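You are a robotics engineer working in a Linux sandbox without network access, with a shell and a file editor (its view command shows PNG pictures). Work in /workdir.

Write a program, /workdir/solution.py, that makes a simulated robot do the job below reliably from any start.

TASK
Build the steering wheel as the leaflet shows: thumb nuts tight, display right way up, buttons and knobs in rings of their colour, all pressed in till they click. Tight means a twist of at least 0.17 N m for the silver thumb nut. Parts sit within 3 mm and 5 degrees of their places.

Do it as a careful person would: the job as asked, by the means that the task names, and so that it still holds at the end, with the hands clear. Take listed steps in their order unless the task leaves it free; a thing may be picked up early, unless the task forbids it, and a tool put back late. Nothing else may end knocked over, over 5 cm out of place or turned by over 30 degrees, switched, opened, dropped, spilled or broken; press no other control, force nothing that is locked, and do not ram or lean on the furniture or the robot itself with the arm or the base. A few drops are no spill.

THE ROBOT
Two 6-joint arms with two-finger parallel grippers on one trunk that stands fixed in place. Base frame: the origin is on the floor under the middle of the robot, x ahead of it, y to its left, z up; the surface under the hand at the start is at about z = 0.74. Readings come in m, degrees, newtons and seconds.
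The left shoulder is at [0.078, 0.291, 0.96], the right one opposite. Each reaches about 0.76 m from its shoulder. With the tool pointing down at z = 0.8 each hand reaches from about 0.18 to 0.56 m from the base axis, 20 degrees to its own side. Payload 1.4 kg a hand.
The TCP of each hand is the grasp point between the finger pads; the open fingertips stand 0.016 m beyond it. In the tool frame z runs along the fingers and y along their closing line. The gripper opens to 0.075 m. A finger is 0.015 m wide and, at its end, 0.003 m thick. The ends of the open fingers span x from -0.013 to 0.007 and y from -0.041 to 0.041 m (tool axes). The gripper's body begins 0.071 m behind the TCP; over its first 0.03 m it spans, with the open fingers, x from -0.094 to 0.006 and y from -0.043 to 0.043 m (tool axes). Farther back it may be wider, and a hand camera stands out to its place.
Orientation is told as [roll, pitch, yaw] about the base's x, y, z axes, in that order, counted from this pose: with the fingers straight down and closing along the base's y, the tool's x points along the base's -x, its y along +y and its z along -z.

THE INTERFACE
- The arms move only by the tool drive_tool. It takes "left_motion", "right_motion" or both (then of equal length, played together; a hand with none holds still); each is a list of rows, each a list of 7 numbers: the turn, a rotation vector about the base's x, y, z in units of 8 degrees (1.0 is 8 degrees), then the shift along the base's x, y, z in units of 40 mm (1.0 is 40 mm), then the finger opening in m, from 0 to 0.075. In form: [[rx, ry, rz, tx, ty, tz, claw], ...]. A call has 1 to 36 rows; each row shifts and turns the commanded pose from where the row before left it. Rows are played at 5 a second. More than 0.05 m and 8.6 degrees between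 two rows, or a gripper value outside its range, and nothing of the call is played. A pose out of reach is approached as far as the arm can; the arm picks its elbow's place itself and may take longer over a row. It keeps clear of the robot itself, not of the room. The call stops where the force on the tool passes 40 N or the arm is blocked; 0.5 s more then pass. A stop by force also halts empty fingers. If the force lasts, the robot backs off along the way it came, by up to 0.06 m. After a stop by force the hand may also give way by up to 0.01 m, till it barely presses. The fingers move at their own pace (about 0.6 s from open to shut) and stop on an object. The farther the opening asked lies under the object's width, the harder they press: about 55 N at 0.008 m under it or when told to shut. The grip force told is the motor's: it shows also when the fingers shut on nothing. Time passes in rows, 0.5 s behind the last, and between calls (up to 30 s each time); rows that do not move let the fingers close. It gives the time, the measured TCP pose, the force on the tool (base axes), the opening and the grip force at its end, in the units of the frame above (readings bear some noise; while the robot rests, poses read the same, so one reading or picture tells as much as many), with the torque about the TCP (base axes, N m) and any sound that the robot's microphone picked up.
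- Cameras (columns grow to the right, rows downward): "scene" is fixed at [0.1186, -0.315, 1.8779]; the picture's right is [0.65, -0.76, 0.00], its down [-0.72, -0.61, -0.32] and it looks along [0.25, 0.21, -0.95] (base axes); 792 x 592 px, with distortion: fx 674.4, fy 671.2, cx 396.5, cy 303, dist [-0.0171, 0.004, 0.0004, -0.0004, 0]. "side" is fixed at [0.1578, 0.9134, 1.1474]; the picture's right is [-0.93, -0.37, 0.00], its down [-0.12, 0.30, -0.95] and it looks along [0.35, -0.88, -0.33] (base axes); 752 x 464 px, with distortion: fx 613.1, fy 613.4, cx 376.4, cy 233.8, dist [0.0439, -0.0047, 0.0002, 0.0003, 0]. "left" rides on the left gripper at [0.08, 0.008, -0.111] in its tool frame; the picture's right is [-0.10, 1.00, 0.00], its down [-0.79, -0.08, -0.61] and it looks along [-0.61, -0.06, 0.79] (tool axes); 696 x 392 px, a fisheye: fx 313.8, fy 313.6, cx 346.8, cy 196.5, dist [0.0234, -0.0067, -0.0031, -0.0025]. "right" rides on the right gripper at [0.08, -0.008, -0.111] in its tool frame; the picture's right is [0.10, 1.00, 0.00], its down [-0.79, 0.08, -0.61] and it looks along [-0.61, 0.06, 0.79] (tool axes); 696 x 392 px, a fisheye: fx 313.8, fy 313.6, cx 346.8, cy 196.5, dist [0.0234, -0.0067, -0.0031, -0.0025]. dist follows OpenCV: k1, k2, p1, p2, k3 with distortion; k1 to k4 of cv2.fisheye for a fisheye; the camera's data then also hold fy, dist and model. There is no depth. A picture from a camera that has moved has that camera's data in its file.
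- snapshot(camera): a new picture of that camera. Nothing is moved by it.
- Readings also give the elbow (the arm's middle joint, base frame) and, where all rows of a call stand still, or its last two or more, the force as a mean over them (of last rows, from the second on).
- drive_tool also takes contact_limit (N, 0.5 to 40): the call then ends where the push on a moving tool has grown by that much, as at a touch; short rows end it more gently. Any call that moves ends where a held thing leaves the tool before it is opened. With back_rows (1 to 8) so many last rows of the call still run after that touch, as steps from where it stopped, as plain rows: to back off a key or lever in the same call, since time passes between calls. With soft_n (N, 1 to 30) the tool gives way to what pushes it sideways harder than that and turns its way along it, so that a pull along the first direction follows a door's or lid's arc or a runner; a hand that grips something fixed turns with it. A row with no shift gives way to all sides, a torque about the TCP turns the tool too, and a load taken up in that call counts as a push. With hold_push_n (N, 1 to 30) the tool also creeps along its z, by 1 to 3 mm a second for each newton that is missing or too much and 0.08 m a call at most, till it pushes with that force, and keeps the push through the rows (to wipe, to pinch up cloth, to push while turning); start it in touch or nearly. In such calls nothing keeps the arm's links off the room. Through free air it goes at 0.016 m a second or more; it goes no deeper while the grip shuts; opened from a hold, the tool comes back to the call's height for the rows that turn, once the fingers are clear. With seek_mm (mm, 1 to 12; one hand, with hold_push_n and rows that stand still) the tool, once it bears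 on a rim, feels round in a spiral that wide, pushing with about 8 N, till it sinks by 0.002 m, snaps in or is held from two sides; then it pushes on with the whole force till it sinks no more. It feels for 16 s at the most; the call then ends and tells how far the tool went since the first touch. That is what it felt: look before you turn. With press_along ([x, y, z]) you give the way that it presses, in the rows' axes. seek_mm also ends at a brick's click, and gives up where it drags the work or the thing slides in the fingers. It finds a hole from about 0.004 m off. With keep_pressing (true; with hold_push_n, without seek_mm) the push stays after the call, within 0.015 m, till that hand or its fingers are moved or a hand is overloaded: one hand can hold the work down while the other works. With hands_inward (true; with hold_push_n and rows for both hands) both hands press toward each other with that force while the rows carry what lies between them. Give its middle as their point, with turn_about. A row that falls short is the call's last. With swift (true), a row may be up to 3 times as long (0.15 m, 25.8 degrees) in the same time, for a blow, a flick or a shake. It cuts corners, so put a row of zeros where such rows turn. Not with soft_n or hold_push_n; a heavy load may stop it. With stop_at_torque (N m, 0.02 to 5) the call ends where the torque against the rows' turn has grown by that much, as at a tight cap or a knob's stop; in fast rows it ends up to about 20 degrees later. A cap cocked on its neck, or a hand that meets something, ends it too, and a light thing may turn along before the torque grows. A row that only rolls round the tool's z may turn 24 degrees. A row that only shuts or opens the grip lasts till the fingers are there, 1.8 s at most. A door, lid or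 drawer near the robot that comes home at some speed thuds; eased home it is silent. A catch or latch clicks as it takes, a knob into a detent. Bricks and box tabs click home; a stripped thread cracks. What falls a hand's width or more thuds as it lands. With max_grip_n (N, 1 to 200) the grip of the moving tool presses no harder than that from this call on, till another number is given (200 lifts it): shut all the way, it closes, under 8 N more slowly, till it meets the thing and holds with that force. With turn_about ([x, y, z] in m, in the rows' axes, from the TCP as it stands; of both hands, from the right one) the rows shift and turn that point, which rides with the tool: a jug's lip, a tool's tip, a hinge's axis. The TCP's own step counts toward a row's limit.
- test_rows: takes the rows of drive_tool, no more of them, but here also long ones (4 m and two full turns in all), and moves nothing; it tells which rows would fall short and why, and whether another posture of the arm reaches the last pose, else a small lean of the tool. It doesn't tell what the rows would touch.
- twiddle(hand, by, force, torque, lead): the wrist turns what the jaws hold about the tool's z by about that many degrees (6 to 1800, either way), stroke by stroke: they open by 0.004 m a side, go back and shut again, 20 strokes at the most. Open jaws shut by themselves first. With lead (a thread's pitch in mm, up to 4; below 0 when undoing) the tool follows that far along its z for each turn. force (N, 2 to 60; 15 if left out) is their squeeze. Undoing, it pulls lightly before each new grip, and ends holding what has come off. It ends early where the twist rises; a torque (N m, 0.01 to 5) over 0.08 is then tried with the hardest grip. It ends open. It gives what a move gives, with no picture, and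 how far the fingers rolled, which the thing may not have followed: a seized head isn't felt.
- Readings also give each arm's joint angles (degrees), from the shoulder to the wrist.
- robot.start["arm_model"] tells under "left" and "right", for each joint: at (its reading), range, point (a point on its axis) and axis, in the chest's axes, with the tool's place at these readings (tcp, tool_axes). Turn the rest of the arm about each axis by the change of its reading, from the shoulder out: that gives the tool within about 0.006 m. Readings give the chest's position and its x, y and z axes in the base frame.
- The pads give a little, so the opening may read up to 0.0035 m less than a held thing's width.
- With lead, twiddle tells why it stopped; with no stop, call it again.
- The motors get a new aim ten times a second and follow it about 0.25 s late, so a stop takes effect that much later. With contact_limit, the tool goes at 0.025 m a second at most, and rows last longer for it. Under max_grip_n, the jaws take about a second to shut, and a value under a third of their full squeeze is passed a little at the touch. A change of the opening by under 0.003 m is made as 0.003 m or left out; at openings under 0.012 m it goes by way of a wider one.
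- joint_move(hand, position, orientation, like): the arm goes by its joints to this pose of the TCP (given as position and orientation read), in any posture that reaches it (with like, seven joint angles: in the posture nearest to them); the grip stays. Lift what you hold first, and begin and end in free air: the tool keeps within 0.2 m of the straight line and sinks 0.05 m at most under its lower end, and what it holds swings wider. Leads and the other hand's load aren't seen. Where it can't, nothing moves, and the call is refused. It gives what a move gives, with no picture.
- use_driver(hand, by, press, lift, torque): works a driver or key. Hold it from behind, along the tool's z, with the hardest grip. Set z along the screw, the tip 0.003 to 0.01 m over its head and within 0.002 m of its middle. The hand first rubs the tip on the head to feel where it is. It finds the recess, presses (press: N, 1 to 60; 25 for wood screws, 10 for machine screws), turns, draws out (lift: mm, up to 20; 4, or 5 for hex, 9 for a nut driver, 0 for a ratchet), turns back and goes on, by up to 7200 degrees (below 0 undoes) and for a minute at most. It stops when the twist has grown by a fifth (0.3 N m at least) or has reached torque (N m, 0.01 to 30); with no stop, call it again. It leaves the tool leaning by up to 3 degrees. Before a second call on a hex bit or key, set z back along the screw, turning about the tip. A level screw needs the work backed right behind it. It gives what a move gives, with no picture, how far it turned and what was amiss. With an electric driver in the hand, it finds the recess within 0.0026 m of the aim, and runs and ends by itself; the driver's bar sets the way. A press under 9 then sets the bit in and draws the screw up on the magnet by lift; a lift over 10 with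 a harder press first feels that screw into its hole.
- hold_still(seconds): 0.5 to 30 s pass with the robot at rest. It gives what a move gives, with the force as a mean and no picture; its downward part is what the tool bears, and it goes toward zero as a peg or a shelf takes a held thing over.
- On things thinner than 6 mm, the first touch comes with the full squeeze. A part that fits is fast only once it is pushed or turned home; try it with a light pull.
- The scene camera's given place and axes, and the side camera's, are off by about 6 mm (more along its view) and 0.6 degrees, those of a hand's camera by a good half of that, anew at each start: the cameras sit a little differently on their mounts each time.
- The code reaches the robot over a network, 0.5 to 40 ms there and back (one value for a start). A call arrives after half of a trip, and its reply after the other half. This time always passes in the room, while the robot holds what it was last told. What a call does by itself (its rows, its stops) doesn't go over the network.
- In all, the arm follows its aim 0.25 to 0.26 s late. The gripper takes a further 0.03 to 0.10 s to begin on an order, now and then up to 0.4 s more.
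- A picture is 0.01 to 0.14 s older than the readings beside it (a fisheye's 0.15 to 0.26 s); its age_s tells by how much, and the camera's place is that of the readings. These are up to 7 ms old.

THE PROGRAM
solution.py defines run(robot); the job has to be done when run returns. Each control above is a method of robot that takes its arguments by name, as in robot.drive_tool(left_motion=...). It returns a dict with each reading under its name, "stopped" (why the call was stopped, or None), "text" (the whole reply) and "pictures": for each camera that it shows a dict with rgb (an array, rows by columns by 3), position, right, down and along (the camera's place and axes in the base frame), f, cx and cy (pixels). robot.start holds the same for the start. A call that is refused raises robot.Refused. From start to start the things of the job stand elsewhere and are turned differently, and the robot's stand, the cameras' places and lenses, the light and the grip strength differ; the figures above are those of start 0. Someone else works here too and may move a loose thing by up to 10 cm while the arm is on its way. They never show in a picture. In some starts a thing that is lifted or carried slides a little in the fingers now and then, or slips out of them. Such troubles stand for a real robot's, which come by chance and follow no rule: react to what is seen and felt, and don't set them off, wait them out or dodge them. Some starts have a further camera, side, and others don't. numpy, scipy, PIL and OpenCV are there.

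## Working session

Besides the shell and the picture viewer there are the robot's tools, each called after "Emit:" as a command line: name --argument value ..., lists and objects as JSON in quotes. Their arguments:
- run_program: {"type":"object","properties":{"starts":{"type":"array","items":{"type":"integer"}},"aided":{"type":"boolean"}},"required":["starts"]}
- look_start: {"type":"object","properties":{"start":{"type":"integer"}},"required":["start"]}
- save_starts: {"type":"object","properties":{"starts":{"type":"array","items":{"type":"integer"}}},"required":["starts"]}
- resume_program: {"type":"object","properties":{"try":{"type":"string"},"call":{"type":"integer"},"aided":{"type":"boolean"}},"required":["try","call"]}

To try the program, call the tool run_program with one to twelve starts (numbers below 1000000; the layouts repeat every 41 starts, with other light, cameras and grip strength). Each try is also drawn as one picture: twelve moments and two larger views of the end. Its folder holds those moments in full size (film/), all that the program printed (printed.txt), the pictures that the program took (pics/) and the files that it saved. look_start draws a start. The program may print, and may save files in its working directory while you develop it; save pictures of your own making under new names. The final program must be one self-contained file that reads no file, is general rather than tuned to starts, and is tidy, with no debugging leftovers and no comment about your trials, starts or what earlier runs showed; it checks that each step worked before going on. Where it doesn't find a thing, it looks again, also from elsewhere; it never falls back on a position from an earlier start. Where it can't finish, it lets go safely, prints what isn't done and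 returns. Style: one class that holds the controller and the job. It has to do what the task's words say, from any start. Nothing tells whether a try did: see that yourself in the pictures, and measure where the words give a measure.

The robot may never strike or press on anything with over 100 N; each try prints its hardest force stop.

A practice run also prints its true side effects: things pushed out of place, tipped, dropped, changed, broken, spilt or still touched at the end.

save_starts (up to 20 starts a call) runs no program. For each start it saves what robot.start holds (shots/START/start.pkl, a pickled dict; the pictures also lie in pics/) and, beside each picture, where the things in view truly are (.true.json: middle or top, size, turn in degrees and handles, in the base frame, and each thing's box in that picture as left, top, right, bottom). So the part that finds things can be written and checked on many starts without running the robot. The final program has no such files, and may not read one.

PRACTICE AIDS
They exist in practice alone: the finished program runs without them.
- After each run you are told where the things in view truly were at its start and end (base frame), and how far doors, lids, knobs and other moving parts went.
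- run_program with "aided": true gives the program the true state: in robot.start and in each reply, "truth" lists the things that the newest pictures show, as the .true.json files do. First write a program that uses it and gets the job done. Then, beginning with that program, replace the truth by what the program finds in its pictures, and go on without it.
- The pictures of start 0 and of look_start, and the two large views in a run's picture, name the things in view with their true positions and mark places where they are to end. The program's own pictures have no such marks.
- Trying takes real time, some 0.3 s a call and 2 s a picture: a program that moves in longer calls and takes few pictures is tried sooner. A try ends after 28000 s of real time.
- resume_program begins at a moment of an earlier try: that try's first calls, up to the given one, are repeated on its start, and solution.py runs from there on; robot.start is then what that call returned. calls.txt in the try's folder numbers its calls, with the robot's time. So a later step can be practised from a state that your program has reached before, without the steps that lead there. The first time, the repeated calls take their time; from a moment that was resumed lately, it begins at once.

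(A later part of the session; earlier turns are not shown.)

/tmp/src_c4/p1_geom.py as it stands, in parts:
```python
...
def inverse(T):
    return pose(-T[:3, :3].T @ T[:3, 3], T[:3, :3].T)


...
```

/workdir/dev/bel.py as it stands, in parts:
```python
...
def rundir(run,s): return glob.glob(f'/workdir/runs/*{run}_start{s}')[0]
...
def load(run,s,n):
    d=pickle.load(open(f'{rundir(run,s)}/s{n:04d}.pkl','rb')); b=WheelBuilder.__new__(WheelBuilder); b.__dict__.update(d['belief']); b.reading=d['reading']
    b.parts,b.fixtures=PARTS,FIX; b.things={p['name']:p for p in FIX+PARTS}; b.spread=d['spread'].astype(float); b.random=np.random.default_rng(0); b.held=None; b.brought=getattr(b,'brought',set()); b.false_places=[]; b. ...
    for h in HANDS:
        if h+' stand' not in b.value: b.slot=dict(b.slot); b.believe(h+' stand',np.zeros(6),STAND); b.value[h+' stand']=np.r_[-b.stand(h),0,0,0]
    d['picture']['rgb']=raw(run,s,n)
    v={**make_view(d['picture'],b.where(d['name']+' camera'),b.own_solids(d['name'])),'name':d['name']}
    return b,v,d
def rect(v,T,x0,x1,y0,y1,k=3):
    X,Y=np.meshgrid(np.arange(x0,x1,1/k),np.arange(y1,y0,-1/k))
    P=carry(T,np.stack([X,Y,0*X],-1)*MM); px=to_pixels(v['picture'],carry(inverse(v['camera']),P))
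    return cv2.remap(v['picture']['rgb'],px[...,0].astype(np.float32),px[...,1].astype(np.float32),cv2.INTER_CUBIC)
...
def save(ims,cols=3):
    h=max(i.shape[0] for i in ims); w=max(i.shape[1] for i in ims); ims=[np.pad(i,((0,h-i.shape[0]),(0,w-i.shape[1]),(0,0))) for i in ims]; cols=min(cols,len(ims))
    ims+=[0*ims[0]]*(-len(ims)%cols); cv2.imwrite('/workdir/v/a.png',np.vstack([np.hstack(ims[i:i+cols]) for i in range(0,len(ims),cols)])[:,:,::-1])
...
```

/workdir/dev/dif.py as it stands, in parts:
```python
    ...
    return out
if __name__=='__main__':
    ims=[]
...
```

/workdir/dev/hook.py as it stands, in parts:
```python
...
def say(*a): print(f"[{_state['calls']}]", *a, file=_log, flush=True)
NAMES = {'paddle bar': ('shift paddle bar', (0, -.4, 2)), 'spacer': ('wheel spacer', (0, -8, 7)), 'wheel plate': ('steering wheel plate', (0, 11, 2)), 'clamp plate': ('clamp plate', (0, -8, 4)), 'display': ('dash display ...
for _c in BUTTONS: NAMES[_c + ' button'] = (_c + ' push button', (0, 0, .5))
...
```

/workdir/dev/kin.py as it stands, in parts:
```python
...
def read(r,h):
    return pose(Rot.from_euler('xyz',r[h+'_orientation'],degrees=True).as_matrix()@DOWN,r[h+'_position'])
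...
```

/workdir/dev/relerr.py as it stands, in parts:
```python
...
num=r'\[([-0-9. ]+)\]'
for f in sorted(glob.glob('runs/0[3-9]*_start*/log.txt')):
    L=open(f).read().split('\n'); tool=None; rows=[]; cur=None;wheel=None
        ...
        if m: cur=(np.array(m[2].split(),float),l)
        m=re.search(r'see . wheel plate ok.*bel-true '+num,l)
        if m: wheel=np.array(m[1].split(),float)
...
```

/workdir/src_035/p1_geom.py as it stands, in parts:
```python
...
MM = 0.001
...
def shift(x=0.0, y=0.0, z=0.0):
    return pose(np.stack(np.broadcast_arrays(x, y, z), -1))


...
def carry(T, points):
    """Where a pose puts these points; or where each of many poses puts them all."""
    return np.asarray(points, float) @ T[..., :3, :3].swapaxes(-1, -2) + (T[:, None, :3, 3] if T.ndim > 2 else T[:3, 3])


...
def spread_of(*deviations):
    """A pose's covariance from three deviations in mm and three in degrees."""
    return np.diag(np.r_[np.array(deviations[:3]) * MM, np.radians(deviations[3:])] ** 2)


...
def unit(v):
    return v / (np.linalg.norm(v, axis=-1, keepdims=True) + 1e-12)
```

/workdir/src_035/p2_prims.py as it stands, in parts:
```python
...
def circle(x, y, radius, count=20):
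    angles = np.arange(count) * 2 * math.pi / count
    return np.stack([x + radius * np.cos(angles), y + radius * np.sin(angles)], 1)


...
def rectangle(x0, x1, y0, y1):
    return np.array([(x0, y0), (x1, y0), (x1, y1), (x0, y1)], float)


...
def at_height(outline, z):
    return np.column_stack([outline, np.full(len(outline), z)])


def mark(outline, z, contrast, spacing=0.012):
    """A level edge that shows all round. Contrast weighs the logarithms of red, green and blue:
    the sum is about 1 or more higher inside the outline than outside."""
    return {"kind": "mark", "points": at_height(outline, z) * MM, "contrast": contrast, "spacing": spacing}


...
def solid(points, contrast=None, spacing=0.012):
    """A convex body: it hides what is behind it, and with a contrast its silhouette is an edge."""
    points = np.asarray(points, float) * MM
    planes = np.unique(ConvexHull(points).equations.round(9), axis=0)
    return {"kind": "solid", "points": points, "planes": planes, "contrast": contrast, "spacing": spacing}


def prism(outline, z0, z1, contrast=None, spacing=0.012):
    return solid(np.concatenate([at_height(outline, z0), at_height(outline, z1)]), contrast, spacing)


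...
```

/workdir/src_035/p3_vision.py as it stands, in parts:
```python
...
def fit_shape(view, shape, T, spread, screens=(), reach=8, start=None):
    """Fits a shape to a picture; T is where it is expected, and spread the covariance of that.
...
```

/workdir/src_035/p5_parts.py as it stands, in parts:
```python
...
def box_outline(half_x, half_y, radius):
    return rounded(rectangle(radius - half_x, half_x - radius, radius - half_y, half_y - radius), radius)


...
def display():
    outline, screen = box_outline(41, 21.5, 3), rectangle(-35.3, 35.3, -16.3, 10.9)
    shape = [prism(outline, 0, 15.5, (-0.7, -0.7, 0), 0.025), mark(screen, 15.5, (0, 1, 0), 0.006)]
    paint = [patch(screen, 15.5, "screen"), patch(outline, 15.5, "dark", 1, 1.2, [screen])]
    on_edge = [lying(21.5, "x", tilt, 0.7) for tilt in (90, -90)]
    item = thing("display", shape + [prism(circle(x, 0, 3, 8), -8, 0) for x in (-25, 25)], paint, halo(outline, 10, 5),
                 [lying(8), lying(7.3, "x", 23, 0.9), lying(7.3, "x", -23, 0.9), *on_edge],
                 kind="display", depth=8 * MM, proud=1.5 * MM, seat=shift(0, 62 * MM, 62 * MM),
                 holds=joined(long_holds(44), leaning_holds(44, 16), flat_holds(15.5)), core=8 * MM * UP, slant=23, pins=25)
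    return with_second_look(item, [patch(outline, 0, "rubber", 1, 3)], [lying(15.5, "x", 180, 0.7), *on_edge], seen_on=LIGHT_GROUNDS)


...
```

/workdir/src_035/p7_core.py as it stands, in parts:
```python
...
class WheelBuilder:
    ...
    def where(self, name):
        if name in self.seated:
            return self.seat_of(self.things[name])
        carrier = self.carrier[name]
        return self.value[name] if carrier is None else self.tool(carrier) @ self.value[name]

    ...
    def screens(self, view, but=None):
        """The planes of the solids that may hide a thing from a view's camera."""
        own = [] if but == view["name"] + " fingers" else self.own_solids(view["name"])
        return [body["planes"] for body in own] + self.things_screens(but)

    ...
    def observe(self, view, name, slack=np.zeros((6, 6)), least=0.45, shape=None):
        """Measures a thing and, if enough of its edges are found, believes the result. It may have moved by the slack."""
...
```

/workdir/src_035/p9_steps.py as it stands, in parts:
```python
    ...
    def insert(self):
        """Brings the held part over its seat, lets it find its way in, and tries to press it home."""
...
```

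```bash
cd /workdir && cat dev/bel.py | cut -c1-220; sed -n 1,178p src/p3_vision.py | grep -v "^$" | sed -n 40,160p
```

```text
from core import *
import os,functools
PARTS=make_parts(); FIX=make_fixtures()
@functools.lru_cache(None)
def picmap(d):
    a=sorted(int(os.path.basename(f)[1:5]) for f in glob.glob(d+'/s[0-9]*.pkl'))
    b=sorted((int(os.path.basename(f).split('_')[0]),f) for f in glob.glob(d+'/pics/*.png') if not os.path.basename(f).startswith('000_'))
    return dict(zip(a,[f for _,f in b[len(b)-len(a):]]))
def rundir(run,s): return glob.glob(f'/workdir/runs/*{run}_start{s}')[0]
def raw(run,s,n): return cv2.imread(picmap(rundir(run,s))[n])[:,:,::-1].copy()
def load(run,s,n):
    d=pickle.load(open(f'{rundir(run,s)}/s{n:04d}.pkl','rb')); b=WheelBuilder.__new__(WheelBuilder); b.__dict__.update(d['belief']); b.reading=d['reading']
    b.parts,b.fixtures=PARTS,FIX; b.things={p['name']:p for p in FIX+PARTS}; b.spread=d['spread'].astype(float); b.random=np.random.default_rng(0); b.held=None; b.brought=getattr(b,'brought',set()); b.false_places=[]; b.
    for h in HANDS:
        if h+' stand' not in b.value: b.slot=dict(b.slot); b.believe(h+' stand',np.zeros(6),STAND); b.value[h+' stand']=np.r_[-b.stand(h),0,0,0]
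    d['picture']['rgb']=raw(run,s,n)
    v={**make_view(d['picture'],b.where(d['name']+' camera'),b.own_solids(d['name'])),'name':d['name']}
    return b,v,d
def rect(v,T,x0,x1,y0,y1,k=3):
    X,Y=np.meshgrid(np.arange(x0,x1,1/k),np.arange(y1,y0,-1/k))
    P=carry(T,np.stack([X,Y,0*X],-1)*MM); px=to_pixels(v['picture'],carry(inverse(v['camera']),P))
    return cv2.remap(v['picture']['rgb'],px[...,0].astype(np.float32),px[...,1].astype(np.float32),cv2.INTER_CUBIC)
def grid(im,x0,x1,y0,y1,k=3,step=20):
    im=im.copy()
    for x in range(int(np.ceil(x0/step))*step,x1,step): cv2.line(im,(int((x-x0)*k),0),(int((x-x0)*k),8),(255,255,0)); cv2.putText(im,str(x),(int((x-x0)*k)-10,20),0,.35,(255,255,0))
    for y in range(int(np.ceil(y0/step))*step,y1,step): cv2.line(im,(0,int((y1-y)*k)),(8,int((y1-y)*k)),(255,255,0)); cv2.putText(im,str(y),(10,int((y1-y)*k)+4),0,.35,(255,255,0))
    return im
def save(ims,cols=3):
    h=max(i.shape[0] for i in ims); w=max(i.shape[1] for i in ims); ims=[np.pad(i,((0,h-i.shape[0]),(0,w-i.shape[1]),(0,0))) for i in ims]; cols=min(cols,len(ims))
    ims+=[0*ims[0]]*(-len(ims)%cols); cv2.imwrite('/workdir/v/a.png',np.vstack([np.hstack(ims[i:i+cols]) for i in range(0,len(ims),cols)])[:,:,::-1])
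def crop(im,x0,y0,x1,y1,z,g=.6): return cv2.resize((255*(im[y0:y1,x0:x1]/255.)**g).astype(np.uint8),None,fx=z,fy=z,interpolation=cv2.INTER_CUBIC)
    directions = edges[which] / lengths[which, None]
    return loop[which] + directions * (run - ends[which] + lengths[which])[:, None], directions
def hidden(eye, points, planes, margin):
    """Which points lie behind the convex solid with these planes, grown by margin."""
    room = margin - planes[:, :3] @ eye - planes[:, 3]
    slope = (points - eye) @ planes[:, :3].T
    with np.errstate(divide="ignore", invalid="ignore"):
        crossing = room / slope
    enter = np.where(slope < 0, crossing, 0.0).max(1)
    leave = np.where(slope >= 0, crossing, np.inf).min(1)
    distance = np.linalg.norm(points - eye, axis=1)
    return (enter < leave) & (enter < 1 - 2.5 * max(margin, 0) / distance)
def visible_edges(shape, eye):
    """Points on the edges of a shape that an eye (in its frame) sees: place, direction and contrast."""
    found = []
    for feature in shape:
        kind, corners = feature["kind"], feature["points"]
        if feature["contrast"] is None:
            continue
        spacing = np.linalg.norm(corners.mean(0) - eye) * feature["spacing"]
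        if kind == "solid":
            look = unit(corners.mean(0) - eye)
            across = unit(np.cross(look, np.eye(3)[np.argmin(abs(look))]))
            rays = corners - eye
            flat = np.stack([rays @ across, rays @ np.cross(across, look)], 1) / np.maximum(rays @ look, 1e-3)[:, None]
            points, directions = along_loop(corners[ConvexHull(flat).vertices], spacing)
        else:
            points, directions = along_loop(corners, spacing)
            if np.cross(corners, np.roll(corners, -1, axis=0)).sum(0) @ (eye - corners.mean(0)) < 0:
                continue
            if kind == "wall":
                facing = np.einsum("ij,ij->i", np.cross(directions, UP), eye - points) > 0
                points = points - np.outer(facing * feature["depth"], UP)
        keep = np.ones(len(points), bool)
        for other in shape:
            if other["kind"] == "solid" and other is not feature:
                keep &= ~hidden(eye, points, other["planes"], -0.4 * MM)
        found.append((points[keep], directions[keep], np.broadcast_to(feature["contrast"], (keep.sum(), 2, 3))))
    if not found:
        return np.zeros((0, 3)), np.zeros((0, 3)), np.zeros((0, 2, 3))
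    return tuple(np.concatenate(column) for column in zip(*found))
def edge_table(view, shape, T, screens, reach):
    """Searches across each visible edge of a shape at pose T for steps of the expected contrast.
    Gives how each edge point moves across its edge with the pose and with a swelling of all outlines
    (pixels), and the offsets and weights of the steps that were found.
    """
    picture, to_camera = view["picture"], inverse(view["camera"])
    eye = view["camera"][:3, 3]
    points, directions, contrast = visible_edges(shape, carry(inverse(T), eye))
    points, directions = carry(T, points), directions @ T[:3, :3].T
    pixels = to_pixels(picture, carry(to_camera, points))
    keep = in_picture(picture, pixels, 4)
    for planes in screens:
        keep &= ~hidden(eye, points, planes, 1.2 * MM)
    points, directions, contrast, pixels = points[keep], directions[keep], contrast[keep], pixels[keep]
    if len(points) < 6:
        return None
    rate = np.stack([to_pixels(picture, carry(to_camera, points + 1e-5 * axis)) - pixels for axis in np.eye(3)], 2) / 1e-5
    tangent = unit(np.einsum("ijk,ik->ij", rate, directions))
    outward = np.stack([-tangent[:, 1], tangent[:, 0]], 1)
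    push = np.einsum("ij,ijk->ik", outward, rate)
    jacobian = np.column_stack([push, np.cross(points - T[:3, 3], push), np.ones(len(points))])
    run = np.arange(-reach - 2, reach + 3)
    spots = pixels[:, None] + run[None, :, None] * outward[:, None]
    colours = sum(sample(view["image"], spots + side * tangent[:, None]) for side in (-1.2, 0, 1.2)) / 3
    steepness = np.linalg.norm(colours[:, 2:] - colours[:, :-2], axis=2)
    before, here, after = steepness[:, :-2], steepness[:, 1:-1], steepness[:, 2:]
    peak = (here > before) & (here >= after) & in_picture(picture, spots[:, 2:-2], 2)
    offsets = run[2:-2] + np.clip(0.5 * (before - after) / np.minimum(before - 2 * here + after, -1e-9), -0.5, 0.5)
    logs = np.log(colours + 0.04)
    strength = np.einsum("ijk,ilk->ijl", logs[:, :-4] - logs[:, 4:], contrast).max(2)
    weights = peak * np.clip(1.4 * strength - 0.4, 0, 1)
    return {"jacobian": jacobian, "offsets": offsets, "weights": weights, "points": points,
            "pixels": pixels, "outward": outward, "keep": keep}
def settle_edges(table, prior, lag, widths):
    """The pose step that lays the edges on their likeliest steps, in ever narrower windows."""
    jacobian, step = table["jacobian"], np.zeros(7)
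    swelling = np.diag([0, 0, 0, 0, 0, 0, 1.0])
    for width in widths:
        misses = table["offsets"] - (jacobian @ step)[:, None]
        belief = table["weights"] * np.exp(-0.5 * (misses / width) ** 2)
        total = belief.sum(1)
        trust = total / (total + 0.15)
        aims = (belief * table["offsets"]).sum(1) / (total + 1e-9)
        weight = trust / max(width, 1.0) ** 2
        information = jacobian.T @ (jacobian * weight[:, None]) + swelling
        step = np.linalg.solve(information + np.pad(prior, (0, 1)), jacobian.T @ (weight * aims) + np.r_[prior @ lag, 0])
    information = information[:6, :6] - np.outer(information[:6, 6], information[6, :6]) / information[6, 6]
    return step[:6], information, trust
def fit_shape(view, shape, T, spread, screens=(), reach=8, start=None):
    """Fits a shape to a picture; T is where it is expected, and spread the covariance of that.
    Gives the pose, what the picture tells of it, and the share of the edge points that were found.
    """
    prior = inverse(spread)
    fitted = T if start is None else start
    for span in (reach, max(reach // 2, 3), 3):
        table = edge_table(view, shape, fitted, screens, span)
        if table is None:
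            return {"pose": T, "information": np.zeros((6, 6)), "share": 0.0, "count": 0}
        widths = np.geomspace(max(span / 2.5, 0.8), 0.8, 6)
        step, information, trust = settle_edges(table, prior, step_between(fitted, T), widths)
        fitted = nudge(fitted, step)
    return {"pose": fitted, "information": information, "share": float(trust.mean() / 0.85), "count": len(trust)}
def make_view(picture, camera, solids=()):
    """A picture with its camera's pose, and a mask of the pixels that these solids leave open."""
    image = np.asarray(picture["rgb"], np.float32) / 255
    mask = in_picture(picture, np.stack(np.indices(image.shape[:2])[::-1], -1)).astype(np.float32)
    for body in solids:
        corners = carry(inverse(camera), body["points"])
        points = np.linspace(corners[:, None], corners[None], 6).reshape(-1, 3)
        if (points[:, 2] > 0.02).any():
            pixels = to_pixels(picture, points[points[:, 2] > 0.02])
            cv2.fillConvexPoly(mask, cv2.convexHull(np.clip(pixels, -5000, 5000).round().astype(np.int32)), 0)
    return {"picture": picture, "camera": camera, "open": mask, "image": cv2.GaussianBlur(image, (0, 0), 0.6)}
```

```bash
cd /workdir/dev && cat > t5.py <<'E'
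from bel import *
import re
ims=[]
for s,n in ((93,1102),(93,1128),(88,None),(89,None),(82,None),(85,None),(87,None),(90,None),(83,None)):
    if n is None:
        L=open(rundir('035',s)+'/log.txt').read().split('==== display')[-1].split('====')[0]
        n=int(re.findall(r'\[(\d+)\]\s+look_at_work',L)[2])
    b,v,d=load('035',s,n); b.held=None
    b.observe(v,'wheel plate'); v['camera']=b.where(v['name']+' camera')
    tw=[t for t in d['truth'] if 'steering wheel plate' in t['name']][0]; td=[t for t in d['truth'] if 'display' in t['name']][0]
    W=b.where('wheel plate'); err=carry(W,np.array([0,11,2])*MM)-tw['centre']
    B=b.where('display'); T=B.copy(); T[:3,3]=np.array(td['centre'])+err-B[:3,:3]@np.array([0,0,4])*MM
    eye=carry(inverse(T),v['camera'][:3,3])/MM
    print(s,n,'eye',eye.round(),'bel in true frame',(carry(inverse(T),B[:3,3])/MM).round(1),td['tilt'])
    k=5; im=rect(v,T@shift(z=15.5*MM),-55,55,-32,32,k); im=(255*(im/255.)**.6).astype(np.uint8)
    for (x0,x1,y0,y1) in ((-41,41,-21.5,21.5),(-35.3,35.3,-16.3,10.9)):
        cv2.rectangle(im,(int((x0+55)*k),int((32-y1)*k)),(int((x1+55)*k),int((32-y0)*k)),(0,255,255),1)
    cv2.putText(im,f'{s} eye {eye.round().astype(int)}',(4,14),0,.5,(255,255,0)); ims.append(im)
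save(ims,3)
E
python t5.py
```

```text
93 1102 eye [135. -22.  63.] bel in true frame [-4.3 -0.8 -1.3] 1
93 1128 eye [140. -15.  53.] bel in true frame [-9.5 -0.6 -2.8] 0
88 959 eye [127.  -7.  80.] bel in true frame [-1.8 -0.1 -0.1] 0
89 952 eye [115. -23.  92.] bel in true frame [-2.2 -0.7 -1.3] 0
82 849 eye [124. -12.  93.] bel in true frame [-1.8 -0.2  0.2] 1
85 886 eye [129.   3.  32.] bel in true frame [-1.5 -1.5  0.3] 0
87 964 eye [120.  -4.  89.] bel in true frame [-0.4 -0.3 -0.5] 1
90 971 eye [ 78.   3. 127.] bel in true frame [-1.  -0.1 -2.5] 1
83 1143 eye [-55.  -3. 142.] bel in true frame [-0.2 -1.1  0.2] 2
```

View /workdir/v/a.png

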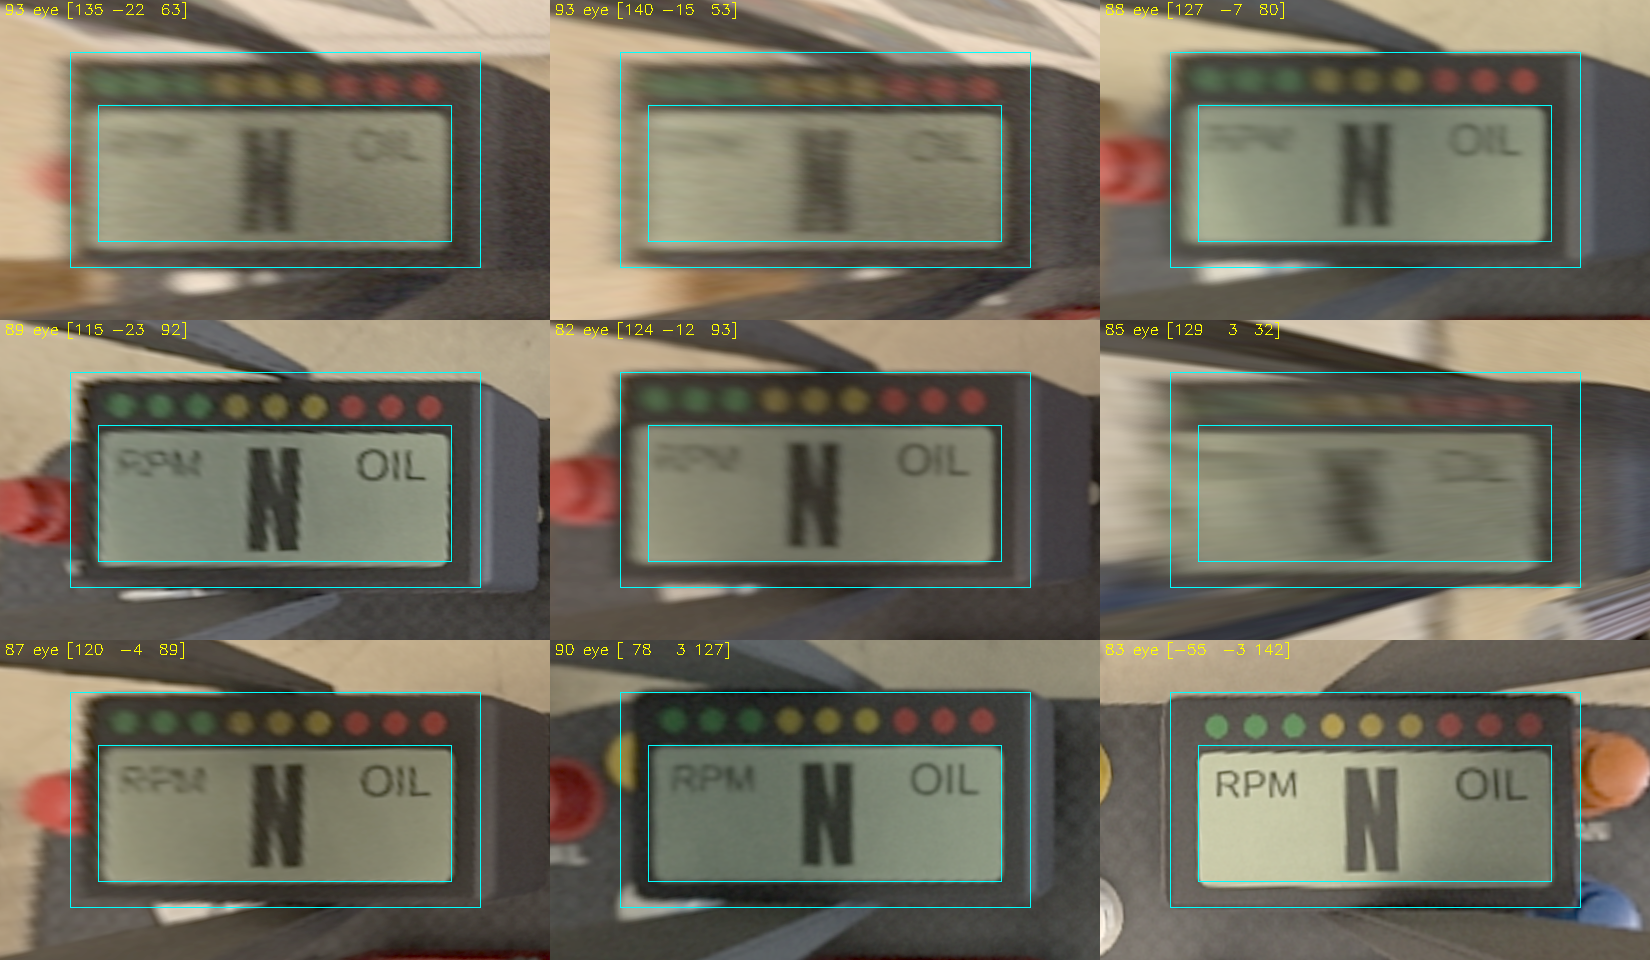

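```bash
cd /workdir/dev && cat core.py | head -20; cat > t6.py <<'E'
from bel import *
import re, core
cases=[]
for s in range(82,94):
    L=open(rundir('035',s)+'/log.txt').read()
    if '==== display' not in L: continue
    ns=[]
    for seg in L.split('====')[1:]:
        if seg.startswith(' display'): ns+= [int(x) for x in re.findall(r'\[(\d+)\]\s+look_at_work',seg)[:3]]
    if s==93: ns+=[1122,1125,1128]
    for n in ns:
        b,v,d=load('035',s,n); b.held=None
        b.observe(v,'wheel plate'); v['camera']=b.where(v['name']+' camera')
        tw=[t for t in d['truth'] if 'steering wheel plate' in t['name']]; td=[t for t in d['truth'] if 'display' in t['name']]
        if not tw or not td: continue
        W=b.where('wheel plate'); err=carry(W,np.array([0,11,2])*MM)-tw[0]['centre']
        B=b.where('display'); T=B.copy(); T[:3,3]=np.array(td[0]['centre'])+err-B[:3,:3]@np.array([0,0,4])*MM
        cases.append((s,n,v,T,b.screens(v,'display')))
pickle.dump(cases,open('/tmp/dcases.pkl','wb')); print(len(cases))
E
python t6.py; cat > t7.py <<'E'
from bel import *
import core,inspect
cases=pickle.load(open('/tmp/dcases.pkl','rb'))
G=fit_shape.__globals__
src=open('/workdir/src/p3_vision.py').read(); src=src[src.index('def settle_edges'):src.index('def fit_shape')]
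def run(label,shape,sw=1.0):
    exec(src.replace('0, 0, 1.0])',f'0, 0, {sw}])'),G)
    out={}
    for s,n,v,T,scr in cases:
        f=fit_shape(v,shape,T,spread_of(6,6,6,4,4,4),scr,6)
        f=fit_shape(v,shape,T,spread_of(6,6,6,4,4,4),scr,4,f['pose'])
        ray=unit(T[:3,3]-v['camera'][:3,3]); c=np.array([0,0,4])*MM
        out.setdefault(s,[]).append(((carry(f['pose'],c)-carry(T,c))@ray/MM,f['share']))
    e=np.array([np.mean(x,0) for x in out.values()])
    print(f'{label:28s} sw{sw:<5}',e[:,0].round(1),'mean %.1f rms %.1f share %.2f'%(e[:,0].mean(),np.sqrt((e[:,0]**2).mean()),e[:,1].mean()))
def model(hx=41,hy=21.5,h=15.5,ch=0,scr=(-35.3,35.3,-16.3,10.9),sz=None,sp=0.025):
    o=box_outline(hx,hy,3)
    body=prism(o,0,h,(-0.7,-0.7,0),sp) if not ch else solid(np.concatenate([at_height(o,0),at_height(o,h-ch),at_height(box_outline(hx-ch,hy-ch,2),h)]),(-0.7,-0.7,0),sp)
    return [body,mark(rectangle(*scr),sz or h,(0,1,0),0.006)]+[prism(circle(x,0,3,8),-8,0) for x in (-25,25)]
if __name__=='__main__':
  for sw in (1.0,30,1000):
    run('now',model(),sw); run('chamfer 2',model(41,22,16,2),sw); run('chamfer 2 narrow',model(40.5,21.2,16,2),sw); run('small',model(40,20.5,16),sw)
E
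python t7.py
```

```text
import pickle,sys
import glob
exec(compile(''.join(open(f).read() for f in sorted(glob.glob('/workdir/src/p*.py'))),'src','exec'))
from sheet import sheet,bright
DOWN=np.diag([-1.,1.,-1.])
def read(r,h): return pose(r[h+'_position'],Rotation.from_euler('xyz',r[h+'_orientation'],degrees=True).as_matrix()@DOWN)
def gripper(w,g=0.0):
    S=[]
    for s in (1,-1):
        h=w*500
        P=[(7,0,16),(-4,0,16),(7,2.5,16),(-4,2.5,16),(7,0,-62),(7,30,-62),(-75,0,-62),(-75,28,-62)]
        S.append(solid([(x,s*(y+h),z) for x,y,z in P]))
    S.append(prism(rectangle(-94,12,-70,70),-90,-56))
    return S
def hview(l,camera=None):
    p=l['pic']; C=told_camera(p); U,_,V=np.linalg.svd(C[:3,:3]); C[:3,:3]=U@V
    if l['cam'] not in HANDS: return make_view(p,C)
    T=read(l['read'],l['cam'])
    if camera is not None: T=camera@inverse(C)@T; C=camera
    return make_view(p,C,screens_of(gripper(l['read'][l['cam']+'_grip_width']),T))
33
now                          sw1.0   [ 0.3 -0.4  1.6 -1.7 -2.5 -0.1  0.9 -4.7  0.1  6.7] mean 0.0 rms 2.8 share 0.79
chamfer 2                    sw1.0   [-3.1  1.   3.   0.  -3.9 -3.5 -2.5 -3.   2.1 -2.6] mean -1.3 rms 2.7 share 0.79
chamfer 2 narrow             sw1.0   [-8.1  0.8  3.8 -2.9 -8.6 -8.4 -7.6 -3.1 -2.5 -7.1] mean -4.4 rms 6.0 share 0.73
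small                        sw1.0   [-5.  -0.6  2.9 -1.1 -4.  -5.  -4.5  2.6  0.1 -2.2] mean -1.7 rms 3.3 share 0.77
now                          sw30    [ 0.9  0.9  1.7 -1.6  1.2  0.7  2.1 -0.2  1.3  2.2] mean 0.9 rms 1.4 share 0.79
chamfer 2                    sw30    [0.4 1.7 2.9 3.1 0.7 0.2 1.9 0.4 2.5 1.4] mean 1.5 rms 1.8 share 0.80
chamfer 2 narrow             sw30    [ 1.7  1.6  4.   1.6  2.9  1.   3.2  1.9 -0.3  1.3] mean 1.9 rms 2.2 share 0.76
small                        sw30    [1.4 1.1 2.5 0.6 2.8 0.8 2.3 2.  1.1 0.5] mean 1.5 rms 1.7 share 0.78
now                          sw1000  [ 1.2  1.5  1.8 -1.5  1.8  0.9  2.3  0.7  1.9  1.5] mean 1.2 rms 1.6 share 0.79
chamfer 2                    sw1000  [1.4 1.9 3.4 2.9 1.9 1.  2.9 1.  2.8 2. ] mean 2.1 rms 2.3 share 0.80
chamfer 2 narrow             sw1000  [2.  2.1 4.  1.7 2.9 1.5 3.2 1.8 0.9 2. ] mean 2.2 rms 2.4 share 0.76
small                        sw1000  [1.6 2.1 2.4 0.8 2.7 1.3 2.7 1.8 1.5 0.9] mean 1.8 rms 1.9 share 0.78
```

```bash
cd /workdir/dev && cat > t8.py <<'E'
from t7 import *
src2=open('/workdir/src/p3_vision.py').read(); src2=src2[src2.index('def edge_table'):src2.index('def settle_edges')]
exec(src2.replace('np.ones(len(points))])','np.sign(contrast[:, 0].sum(1) + 0.01)])'),G)
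for sw in (1.0,30):
    run('now',model(),sw); run('chamfer 2',model(41,22,16,2),sw); run('chamfer 1.5',model(41,22,16,1.5),sw); run('screen smaller',model(scr=(-35,35,-16.1,10.7)),sw);run('screen smaller 16',model(scr=(-35,35,-16.1,10.7),sz=16),sw);run('screen smaller2',model(scr=(-35,35,-16.0,10.6)),sw)
E
python t8.py
```

```text
now                          sw1.0   [ 1.  -1.5  1.8 -1.9  1.2  0.7  2.  -2.7  1.9  2.3] mean 0.5 rms 1.8 share 0.79
chamfer 2                    sw1.0   [-0.6  0.4  4.5  3.  -0.3 -0.8  0.3 -1.2  2.8  0. ] mean 0.8 rms 2.0 share 0.81
chamfer 1.5                  sw1.0   [ 0.1  1.2  4.2  2.6  0.2 -0.2  1.  -0.8  3.2  1.4] mean 1.3 rms 2.0 share 0.81
screen smaller               sw1.0   [ 0.2 -2.3  1.2 -2.3  0.1 -0.2  1.1 -3.3  1.4  2.4] mean -0.2 rms 1.8 share 0.80
screen smaller 16            sw1.0   [-0.5 -1.9  4.   1.8 -0.8 -0.9  0.6 -2.9  2.5  2. ] mean 0.4 rms 2.1 share 0.80
screen smaller2              sw1.0   [-0.2 -2.6  0.9 -2.5 -0.5 -0.7  0.7 -3.6  0.6  2.2] mean -0.6 rms 1.8 share 0.80
now                          sw30    [ 1.1 -0.4  1.8 -1.7  1.4  0.7  2.1 -2.   1.9  2. ] mean 0.7 rms 1.6 share 0.79
chamfer 2                    sw30    [-0.2  1.1  4.7  3.   0.1 -0.4  1.  -0.7  2.8  0.7] mean 1.2 rms 2.1 share 0.81
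chamfer 1.5                  sw30    [ 0.5  1.5  4.1  2.6  0.6  0.2  1.6 -0.3  3.2  1.5] mean 1.5 rms 2.0 share 0.81
screen smaller               sw30    [ 0.1 -1.9  1.3 -1.7  0.  -0.4  1.  -2.9  0.9  1.8] mean -0.2 rms 1.5 share 0.80
screen smaller 16            sw30    [-0.5 -1.5  4.   1.8 -0.6 -0.9  0.6 -2.5  2.5  1.6] mean 0.4 rms 2.0 share 0.80
screen smaller2              sw30    [-0.5 -2.3  0.9 -1.8 -0.6 -1.   0.5 -3.2  0.4  1.2] mean -0.6 rms 1.5 share 0.80
```

```bash
cd /workdir/dev && cat > t8.py <<'E'
from t7 import *
run('screen smaller',model(scr=(-35,35,-16.1,10.7)),30); run('screen smaller',model(scr=(-35,35,-16.1,10.7)),100)
src2=open('/workdir/src/p3_vision.py').read(); src2=src2[src2.index('def edge_table'):src2.index('def settle_edges')]
exec(src2.replace('np.ones(len(points))])','1.0*(contrast[:, 0].sum(1) < 0)])'),G)
for sw in (1.0,):
    run('now',model(),sw); run('chamfer 1.5',model(41,22,16,1.5),sw); run('screen smaller',model(scr=(-35,35,-16.1,10.7)),sw);run('screen smaller2',model(scr=(-35,35,-16.0,10.6)),sw)
E
python t8.py; sed -n 1,87p ../src/p2_prims.py | grep -A12 "^def mark\|^def solid\|^def wall\|^def feature"
```

```text
screen smaller               sw30    [-0.1 -1.1  2.2 -1.6 -0.4 -0.5  0.8 -2.4  0.6  1.1] mean -0.1 rms 1.3 share 0.79
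screen smaller               sw100   [-0.4 -0.8  2.3 -1.7 -0.2 -0.7  0.7 -1.8  0.7  0.3] mean -0.2 rms 1.2 share 0.79
now                          sw1.0   [ 1.2  1.9  1.6 -2.3  1.8  0.9  2.3  1.3  1.3  0.8] mean 1.1 rms 1.6 share 0.79
chamfer 1.5                  sw1.0   [1.6 2.2 4.5 2.2 2.2 1.2 2.9 1.2 2.6 1.8] mean 2.2 rms 2.4 share 0.81
screen smaller               sw1.0   [-0.7 -0.   0.6 -3.2 -0.2 -0.9  0.5 -0.8 -0.5 -0.9] mean -0.6 rms 1.2 share 0.79
screen smaller2              sw1.0   [-1.5 -0.9  0.1 -3.2 -1.  -1.7 -0.2 -1.7 -1.4 -1.6] mean -1.3 rms 1.6 share 0.79
def mark(outline, z, contrast, spacing=0.012):
    """A level edge that shows all round. Contrast weighs the logarithms of red, green and blue:
    the sum is about 1 or more higher inside the outline than outside."""
    return {"kind": "mark", "points": at_height(outline, z) * MM, "contrast": contrast, "spacing": spacing}


def wall(outline, z0, z1, contrast, spacing=0.02):
    """The silhouette of a flat piece of any outline."""
    return {**mark(outline, z1, contrast, spacing), "kind": "wall", "depth": (z1 - z0) * MM}


def solid(points, contrast=None, spacing=0.012):
    """A convex body: it hides what is behind it, and with a contrast its silhouette is an edge."""
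    points = np.asarray(points, float) * MM
    planes = np.unique(ConvexHull(points).equations.round(9), axis=0)
    return {"kind": "solid", "points": points, "planes": planes, "contrast": contrast, "spacing": spacing}


def prism(outline, z0, z1, contrast=None, spacing=0.012):
    return solid(np.concatenate([at_height(outline, z0), at_height(outline, z1)]), contrast, spacing)


def moved_planes(T, planes):
    normals = planes[:, :3] @ T[:3, :3].T
```

```bash
cd /workdir && grep -n "visible_edges" src/*.py dev/*.py | cut -c1-120; python - <<'E'
import sys; sys.path.insert(0,'dev'); from ed import *
sub(P3,'''that an eye (in its frame) sees: place, direction and contrast."""''','''that an eye (in its frame) sees: place, direction, contrast and how much it may swell."""''')
sub(P3,'''        found.append((points[keep], directions[keep], np.broadcast_to(feature["contrast"], (keep.sum(), 2, 3))))
    if not found:
        return np.zeros((0, 3)), np.zeros((0, 3)), np.zeros((0, 2, 3))
''','''        found.append((points[keep], directions[keep], np.broadcast_to(feature["contrast"], (keep.sum(), 2, 3)),
                      np.full(keep.sum(), feature.get("swells", 1.0))))
    if not found:
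        return np.zeros((0, 3)), np.zeros((0, 3)), np.zeros((0, 2, 3)), np.zeros(0)
''')
sub(P3,'points, directions, contrast = visible_edges','points, directions, contrast, swells = visible_edges')
sub(P3,'push), np.ones(len(points))])','push), swells[keep]])')
sub(P5,'rectangle(-35.3, 35.3, -16.3, 10.9)','rectangle(-35.1, 35.1, -16.15, 10.75)')
sub(P5,'mark(screen, 15.5, (0, 1, 0), 0.006)]','{**mark(screen, 15.5, (0, 1, 0), 0.006), "swells": 0.0}]')
E
dev/L 035 83 480 600 175 | grep -v "^\[[0-9]*\] d . n1 " | grep -v "see . \(rack\|tray\)" | grep -v "see . wheel plate ok" | cut -c1-170 | head -75
```

```text
src/p3_vision.py:67:def visible_edges(shape, eye):
src/p3_vision.py:106:    points, directions, contrast = visible_edges(shape, carry(inverse(T), eye))
dev/core.py:46:            eye=carry(inverse(T),view['camera'][:3,3]); P0=visible_edges(shape,eye)[0]; Jp=np.zeros((len(
dev/core.py:48:                P1=visible_edges(a,eye)[0]
dev/d1.py:9:    P=visible_edges(item['shape'],carry(inverse(T),v['camera'][:3,3]))[0]
[480] seen_at_seat -> (([-0. , -0.4, -0.8, 0.4, 0.4, 0.]), '| true [436 -429 816] y-106 t0 bel-true [-1.4 -1.8 0.7] y-136 t0')
[480] ==== white button t1000
[480] plan -> right cost 0.14 tool [262 -359 776 -22 -4 0] rel pitch 4 w18.0 seat
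[481] d r n9 t1003 [259 -363 840 28 0 0] e135 F [1. -0.4 -0.1] tz 0.01 w75.1 g0 
[482] spot r white button 0.99 p0.99 e1.02 r-1 [261 -359 757 -139 0] | true [262 -357 758] y-135 t0 bel-true [-0.8 -2.2 -0.3] y-139 t0
[483] d r n16 t1009 [257 -357 839 -60 0 0] e136 F [1.6 -1. -0.2] tz 0.03 w75.1 g0 
[484] see r white button ok 0.97 n72 [-0.1 -0.1 0.1 -0. 0. -1.2] sd [0.6 0.5 0.6 0.3 0.3 5.4] | true [262 -357 758] y-135 t0 bel-true [-0.9 -2.2 -0.3] y-140 t0
[484] see r orange button ok 1.01 n119 [-0.1 0.6 -0.2 0.3 -1.6 2.5] sd [0.8 1. 0.7 8.4 7.2 5.5] | true [190 -365 749] y157 t90 bel-true [-1.1 -1.8 -0.1] y8 t89
[484] see r red button ok 1.01 n71 [-0.4 -0.1 -0.3 0. -0. -0.5] sd [0.4 0.4 0.6 0.3 0.3 4.3] | true [296 -323 758] y-135 t0 bel-true [-0.5 -2.2 0.4] y-128 t0
[484] plan -> right cost 0.14 tool [262 -359 775 -20 -4 0] rel pitch 4 w18.0 seat
[486] d r n9 t1015 [262 -359 822 -21 -4 0] e131 F [-0.8 0.1 0.4] tz -0.05 w31.3 g0 
[487] see r white button ok 1.01 n78 [-1. 1. -0.3 0.1 0.2 0.3] sd [3.2 1.9 1.4 0.4 0.6 4.2] | true [262 -357 758] y-135 t0 bel-true [-0.8 -2.2 -0.3] y-140 t0
[488] d r n8 t1017 [262 -360 798 -20 -3 0] e133 {'contact_limit': 15} F [-0.5 0.4 0.3] tz -0.04 w31.3 g0 
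[489] see r white button ok 1.02 n88 [-0.2 0.2 -0. -0. 0. 0.8] sd [2.1 1.1 1.3 0.4 0.4 3.3] | true [262 -357 758] y-135 t0 bel-true [-0.8 -2.2 -0.3] y-139 t0
[490] d r n6 t1019 [261 -359 786 -19 -4 0] e133 {'contact_limit': 15} F [-1.2 0.4 -0.5] tz -0.03 w31.3 g0 
[491] d r n6 t1020 [262 -360 775 -19 -4 0] e134 {'contact_limit': 15} F [0. -0.7 2.] tz -0.01 w31.3 g0 
[493] d r n6 t1023 [263 -361 808 -19 -4 0] e132 F [-0.5 0.1 -0.7] tz -0.02 w16.3 g59 
[494] see r white button ok 0.68/0.59 n62 [-0.8 0.3 -0.2 0.1 0.2 0.] sd [1.5 1.1 1.5 1.7 2.9 1.5] | true [263 -358 791] y-135 t0 bel-true [-1.7 -2.3 -0.2] y161 t0
[494] plan_load -> sqTrue w16.3 seat
[495] d r n19 t1028 [522 -430 874 74 -3 0] e51 F [-0.4 -1.7 0.7] tz -0.02 w16.3 g59 
[497] see r white button ok 0.60/0.58 n64 [-0.3 -0.2 -0.1 -1.4 0.7 -0.] sd [0.4 0.8 1.3 2.8 1.6 1.5] | true [521 -429 859] y-42 t0 bel-true [0.1 -3.1 -2.3] y-106 t1
[497] look_at_work -> (([-2.3, 0.4, 54.9]), 'tilt 1.0')
[498] d r n7 t1032 [522 -431 852 75 -3 0] e55 {'contact_limit': 15} F [-0.3 0.2 0.2] tz -0.03 w16.3 g59 
[500] see r white button ok 0.48/0.55 n63 [0. -0.1 -0.1 -0.9 -0.9 -0.] sd [0.3 0.8 1.3 1.5 1.3 1.5] | true [523 -429 836] y-41 t1 bel-true [-1.4 -4.5 -1.6] y-105 t1
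[500] look_at_work -> (([-0.3, -0. , 31.1]), 'tilt 1.2')
[501] d r n5 t1036 [523 -431 843 74 -2 1] e54 {'contact_limit': 15} F [-0.4 0.4 0.7] tz -0.01 w16.3 g58 
[503] see r white button ok WIDE 0.60/0.80 n103 [-1.9 -8.4 -3.5 23.5 -8. -1.5] sd [1.3 3.9 4.2 8.8 3.3 3.3] | true [525 -430 828] y-42 t1 bel-true [-3.9 -11.7 -5.8] y-107
[503] look_at_work -> (([-0.9, -9.6, 20.]), 'tilt 24.6')
[504] d r n36 t1045 [529 -419 837 76 -15 1] e49 {'contact_limit': 15} F [-2.4 0.3 0.7] tz 0.01 w16.3 g59 
[505] d r n30 t1052 [532 -411 833 76 -26 3] e37 {'contact_limit': 15} F [0.7 -0.5 -0.1] tz -0.01 w16.3 g59 
[506] d r n5 t1053 [526 -413 830 76 -26 4] e40 {'contact_limit': 15} F [2.9 0.5 0.1] tz 0.03 w16.3 g59 
[507] d r n5 t1055 [526 -414 832 76 -27 3] e41 {'contact_limit': 15} F [3.7 -0.1 -1.3] tz 0.0 w16.3 g59 
[508] d r n4 t1056 [527 -414 833 76 -27 3] e41 {'contact_limit': 15} F [3. -0.9 -0.6] tz -0.04 w16.3 g59 
[509] d r n9 t1058 [527 -415 828 76 -28 2] e43 {'hold_push_n': 3} F [1.6 1.2 2.5] tz -0.02 w16.3 g59 
[510] d r n6 t1060 [527 -416 828 76 -28 2] e43 {'hold_push_n': 3} F [0.6 1.8 3.8] tz -0.02 w16.3 g59 
[512] see r white button ok 0.84/0.89 n103 [0.9 -0.5 2.6 0.5 -0.7 0.2] sd [0.4 0.4 3.6 1.4 1.3 2.4] | true [527 -419 815] y-38 t24 bel-true [-3.9 -15. 1.8] y-105 t1
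[512] look_at_work -> (([1.3, -0.5, 13.9]), 'tilt 0.8')
[512] height_over_seat -> 12.5
[513] d r n2 t1079 [526 -419 820 76 -29 3] e44 {'hold_push_n': 8, 'seek_mm': 5} F [-0.5 4.3 8.2] tz 0.17 w16.3 g58 {'went since the first tou': [-0.002, -0.007, -0.0066]}
[515] see r white button ok WIDE 0.11/0.75 n92 [2.2 6. 3.1 7.6 2.1 0.1] sd [1.3 3.9 5.4 8.9 3.3 3.7] | true [525 -426 809] y-41 t17 bel-true [-1.7 -5.5 1.] y-105 t6
[515] look_at_work -> (([0.7, -1.6, 8.4]), 'tilt 5.7')
[515] height_over_seat -> 6.1
[515] press 
[516] d r n3 t1082 [525 -421 819 77 -31 3] e44 F [-4.4 0.6 9.3] tz 0.16 w16.3 g59 
[517] d r n3 t1083 [525 -421 818 76 -31 3] e44 F [0. 1.3 16.1] tz 0.08 w16.3 g58 
[518] d r n3 t1084 [524 -421 816 77 -32 3] e44 F [-2.6 2.9 21.7] tz 0.1 w16.3 g59 
[519] d r n3 t1085 [524 -421 815 77 -32 3] e44 F [-0.7 3.5 26.2] tz 0.09 w16.3 g59 
[520] d r n3 t1086 [522 -421 812 77 -32 4] e44 F [-0.6 4.1 29.3] tz 0.11 w16.3 g58 
[521] d r n6 t1088 [525 -422 819 77 -31 3] e45 F [2.4 1.1 11.9] tz 0.02 w16.3 g59 
[523] see r white button ok WIDE 0.21/0.71 n102 [2.7 6.8 4.3 2.6 1.4 0.6] sd [1.2 3.9 5.4 8.9 3.3 3.7] | true [525 -426 809] y-42 t16 bel-true [-2.3 -7.9 1.2] y-104 t3
[523] look_at_work -> (([1.1, -1.3, 9.8]), 'tilt 3.6')
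[523] height_over_seat -> 6.5
[524] d r n6 t1092 [526 -419 819 76 -29 2] e44 {'hold_push_n': 2} F [-0.2 -0.3 6.1] tz 0.01 w16.3 g60 
[525] d r n10 t1094 [530 -411 847 76 -26 2] e38 F [-0.3 -0.2 -1.] tz 0.0 w16.3 g59 
[527] see r white button ok WIDE 0.27/0.81 n103 [-1.1 -4. 0.1 0.8 0.4 0.2] sd [1.3 3.9 5.4 8.8 3.4 3.7] | true [530 -415 834] y-44 t9 bel-true [-5.4 -17.1 -0.9] y-105 t2
[527] look_at_work -> (([2.7, -1. , 28.9]), 'tilt 1.8')
[528] d r n4 t1097 [531 -405 850 76 -26 2] e37 {'contact_limit': 15} F [-3. -0.9 0.2] tz 0.06 w16.3 g59 
[530] see r white button ok WIDE 0.28/1.01 n102 [-0.8 -5.1 -1.4 1.5 1.3 0.7] sd [1.3 3.9 5.9 9. 3.3 3.9] | true [531 -409 838] y-44 t9 bel-true [-6.4 -22. -4.6] y-105 t3
[530] look_at_work -> (([2.7, 0.8, 31.5]), 'tilt 3.3')
[531] d r n6 t1101 [528 -403 836 75 -28 1] e42 {'contact_limit': 15} F [-2. 0.5 -0.4] tz -0.01 w16.3 g59 
[533] see r white button ok WIDE 0.69/0.98 n105 [2.4 -0.1 4.2 -0. 3.3 1.] sd [1.3 3.9 6.1 8.8 3.5 3.9] | true [527 -407 823] y-45 t11 bel-true [-4.1 -22.5 2.3] y-105 t4
[533] look_at_work -> (([0.7, 1.8, 22.4]), 'tilt 4.0')
[534] d r n13 t1106 [525 -405 828 74 -28 -2] e51 {'contact_limit': 15} F [2.7 0.7 0.1] tz -0.02 w16.3 g59 
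[535] d r n4 t1107 [526 -404 828 74 -28 -3] e51 {'contact_limit': 15} F [1.3 0.7 -0.6] tz 0.02 w16.3 g59 
[536] d r n9 t1110 [527 -405 827 74 -29 -3] e51 {'hold_push_n': 3} F [1.1 0.9 2.9] tz -0.01 w16.3 g59 
[538] see r white button ok 1.02 n108 [-0. 0.3 3.5 -0.1 -0. -0.4] sd [0.3 0.5 4.6 1.3 1.3 2.6] | true [526 -408 815] y-46 t13 bel-true [-4. -24.2 5.1] y-106 t1
[538] look_at_work -> (([-0.3, 2. , 18.2]), 'tilt 1.4')
[538] height_over_seat -> 16.1
[539] d r n2 t1128 [526 -411 826 73 -29 -2] e49 {'hold_push_n': 8, 'seek_mm': 7} F [-0.8 3.4 8.8] tz -0.05 w16.3 g59 {'went since the first tou': [0.0005, -0.0032, -0.000
[541] see r white button ok WIDE 0.70/0.93 n109 [0. 2. 5.4 -6.2 0.1 0.2] sd [1.4 3.9 6.1 8.7 3.6 3.9] | true [527 -410 815] y-48 t4 bel-true [-4.8 -26. 5.9] y-106 t7
[541] look_at_work -> (([-0. , 0.6, 19.4]), 'tilt 7.3')
[541] height_over_seat -> 16.0
[542] d r n6 t1132 [529 -415 827 73 -28 -3] e49 {'hold_push_n': 2} F [1.2 3.4 3.6] tz -0.05 w16.3 g60 
[543] d r n8 t1134 [532 -416 848 73 -28 -4] e46 F [0. 0. -0.6] tz -0.02 w16.3 g59 
[545] see r white button NO 0.14/0.33 n107 [0.1 0.4 4.6 -0.1 0. -0.5] sd [0.3 0.5 4.6 1.3 1.3 2.6] | true [532 -417 835] y-48 t4 bel-true [-4.7 -26. 3.3] y-106 t1
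```

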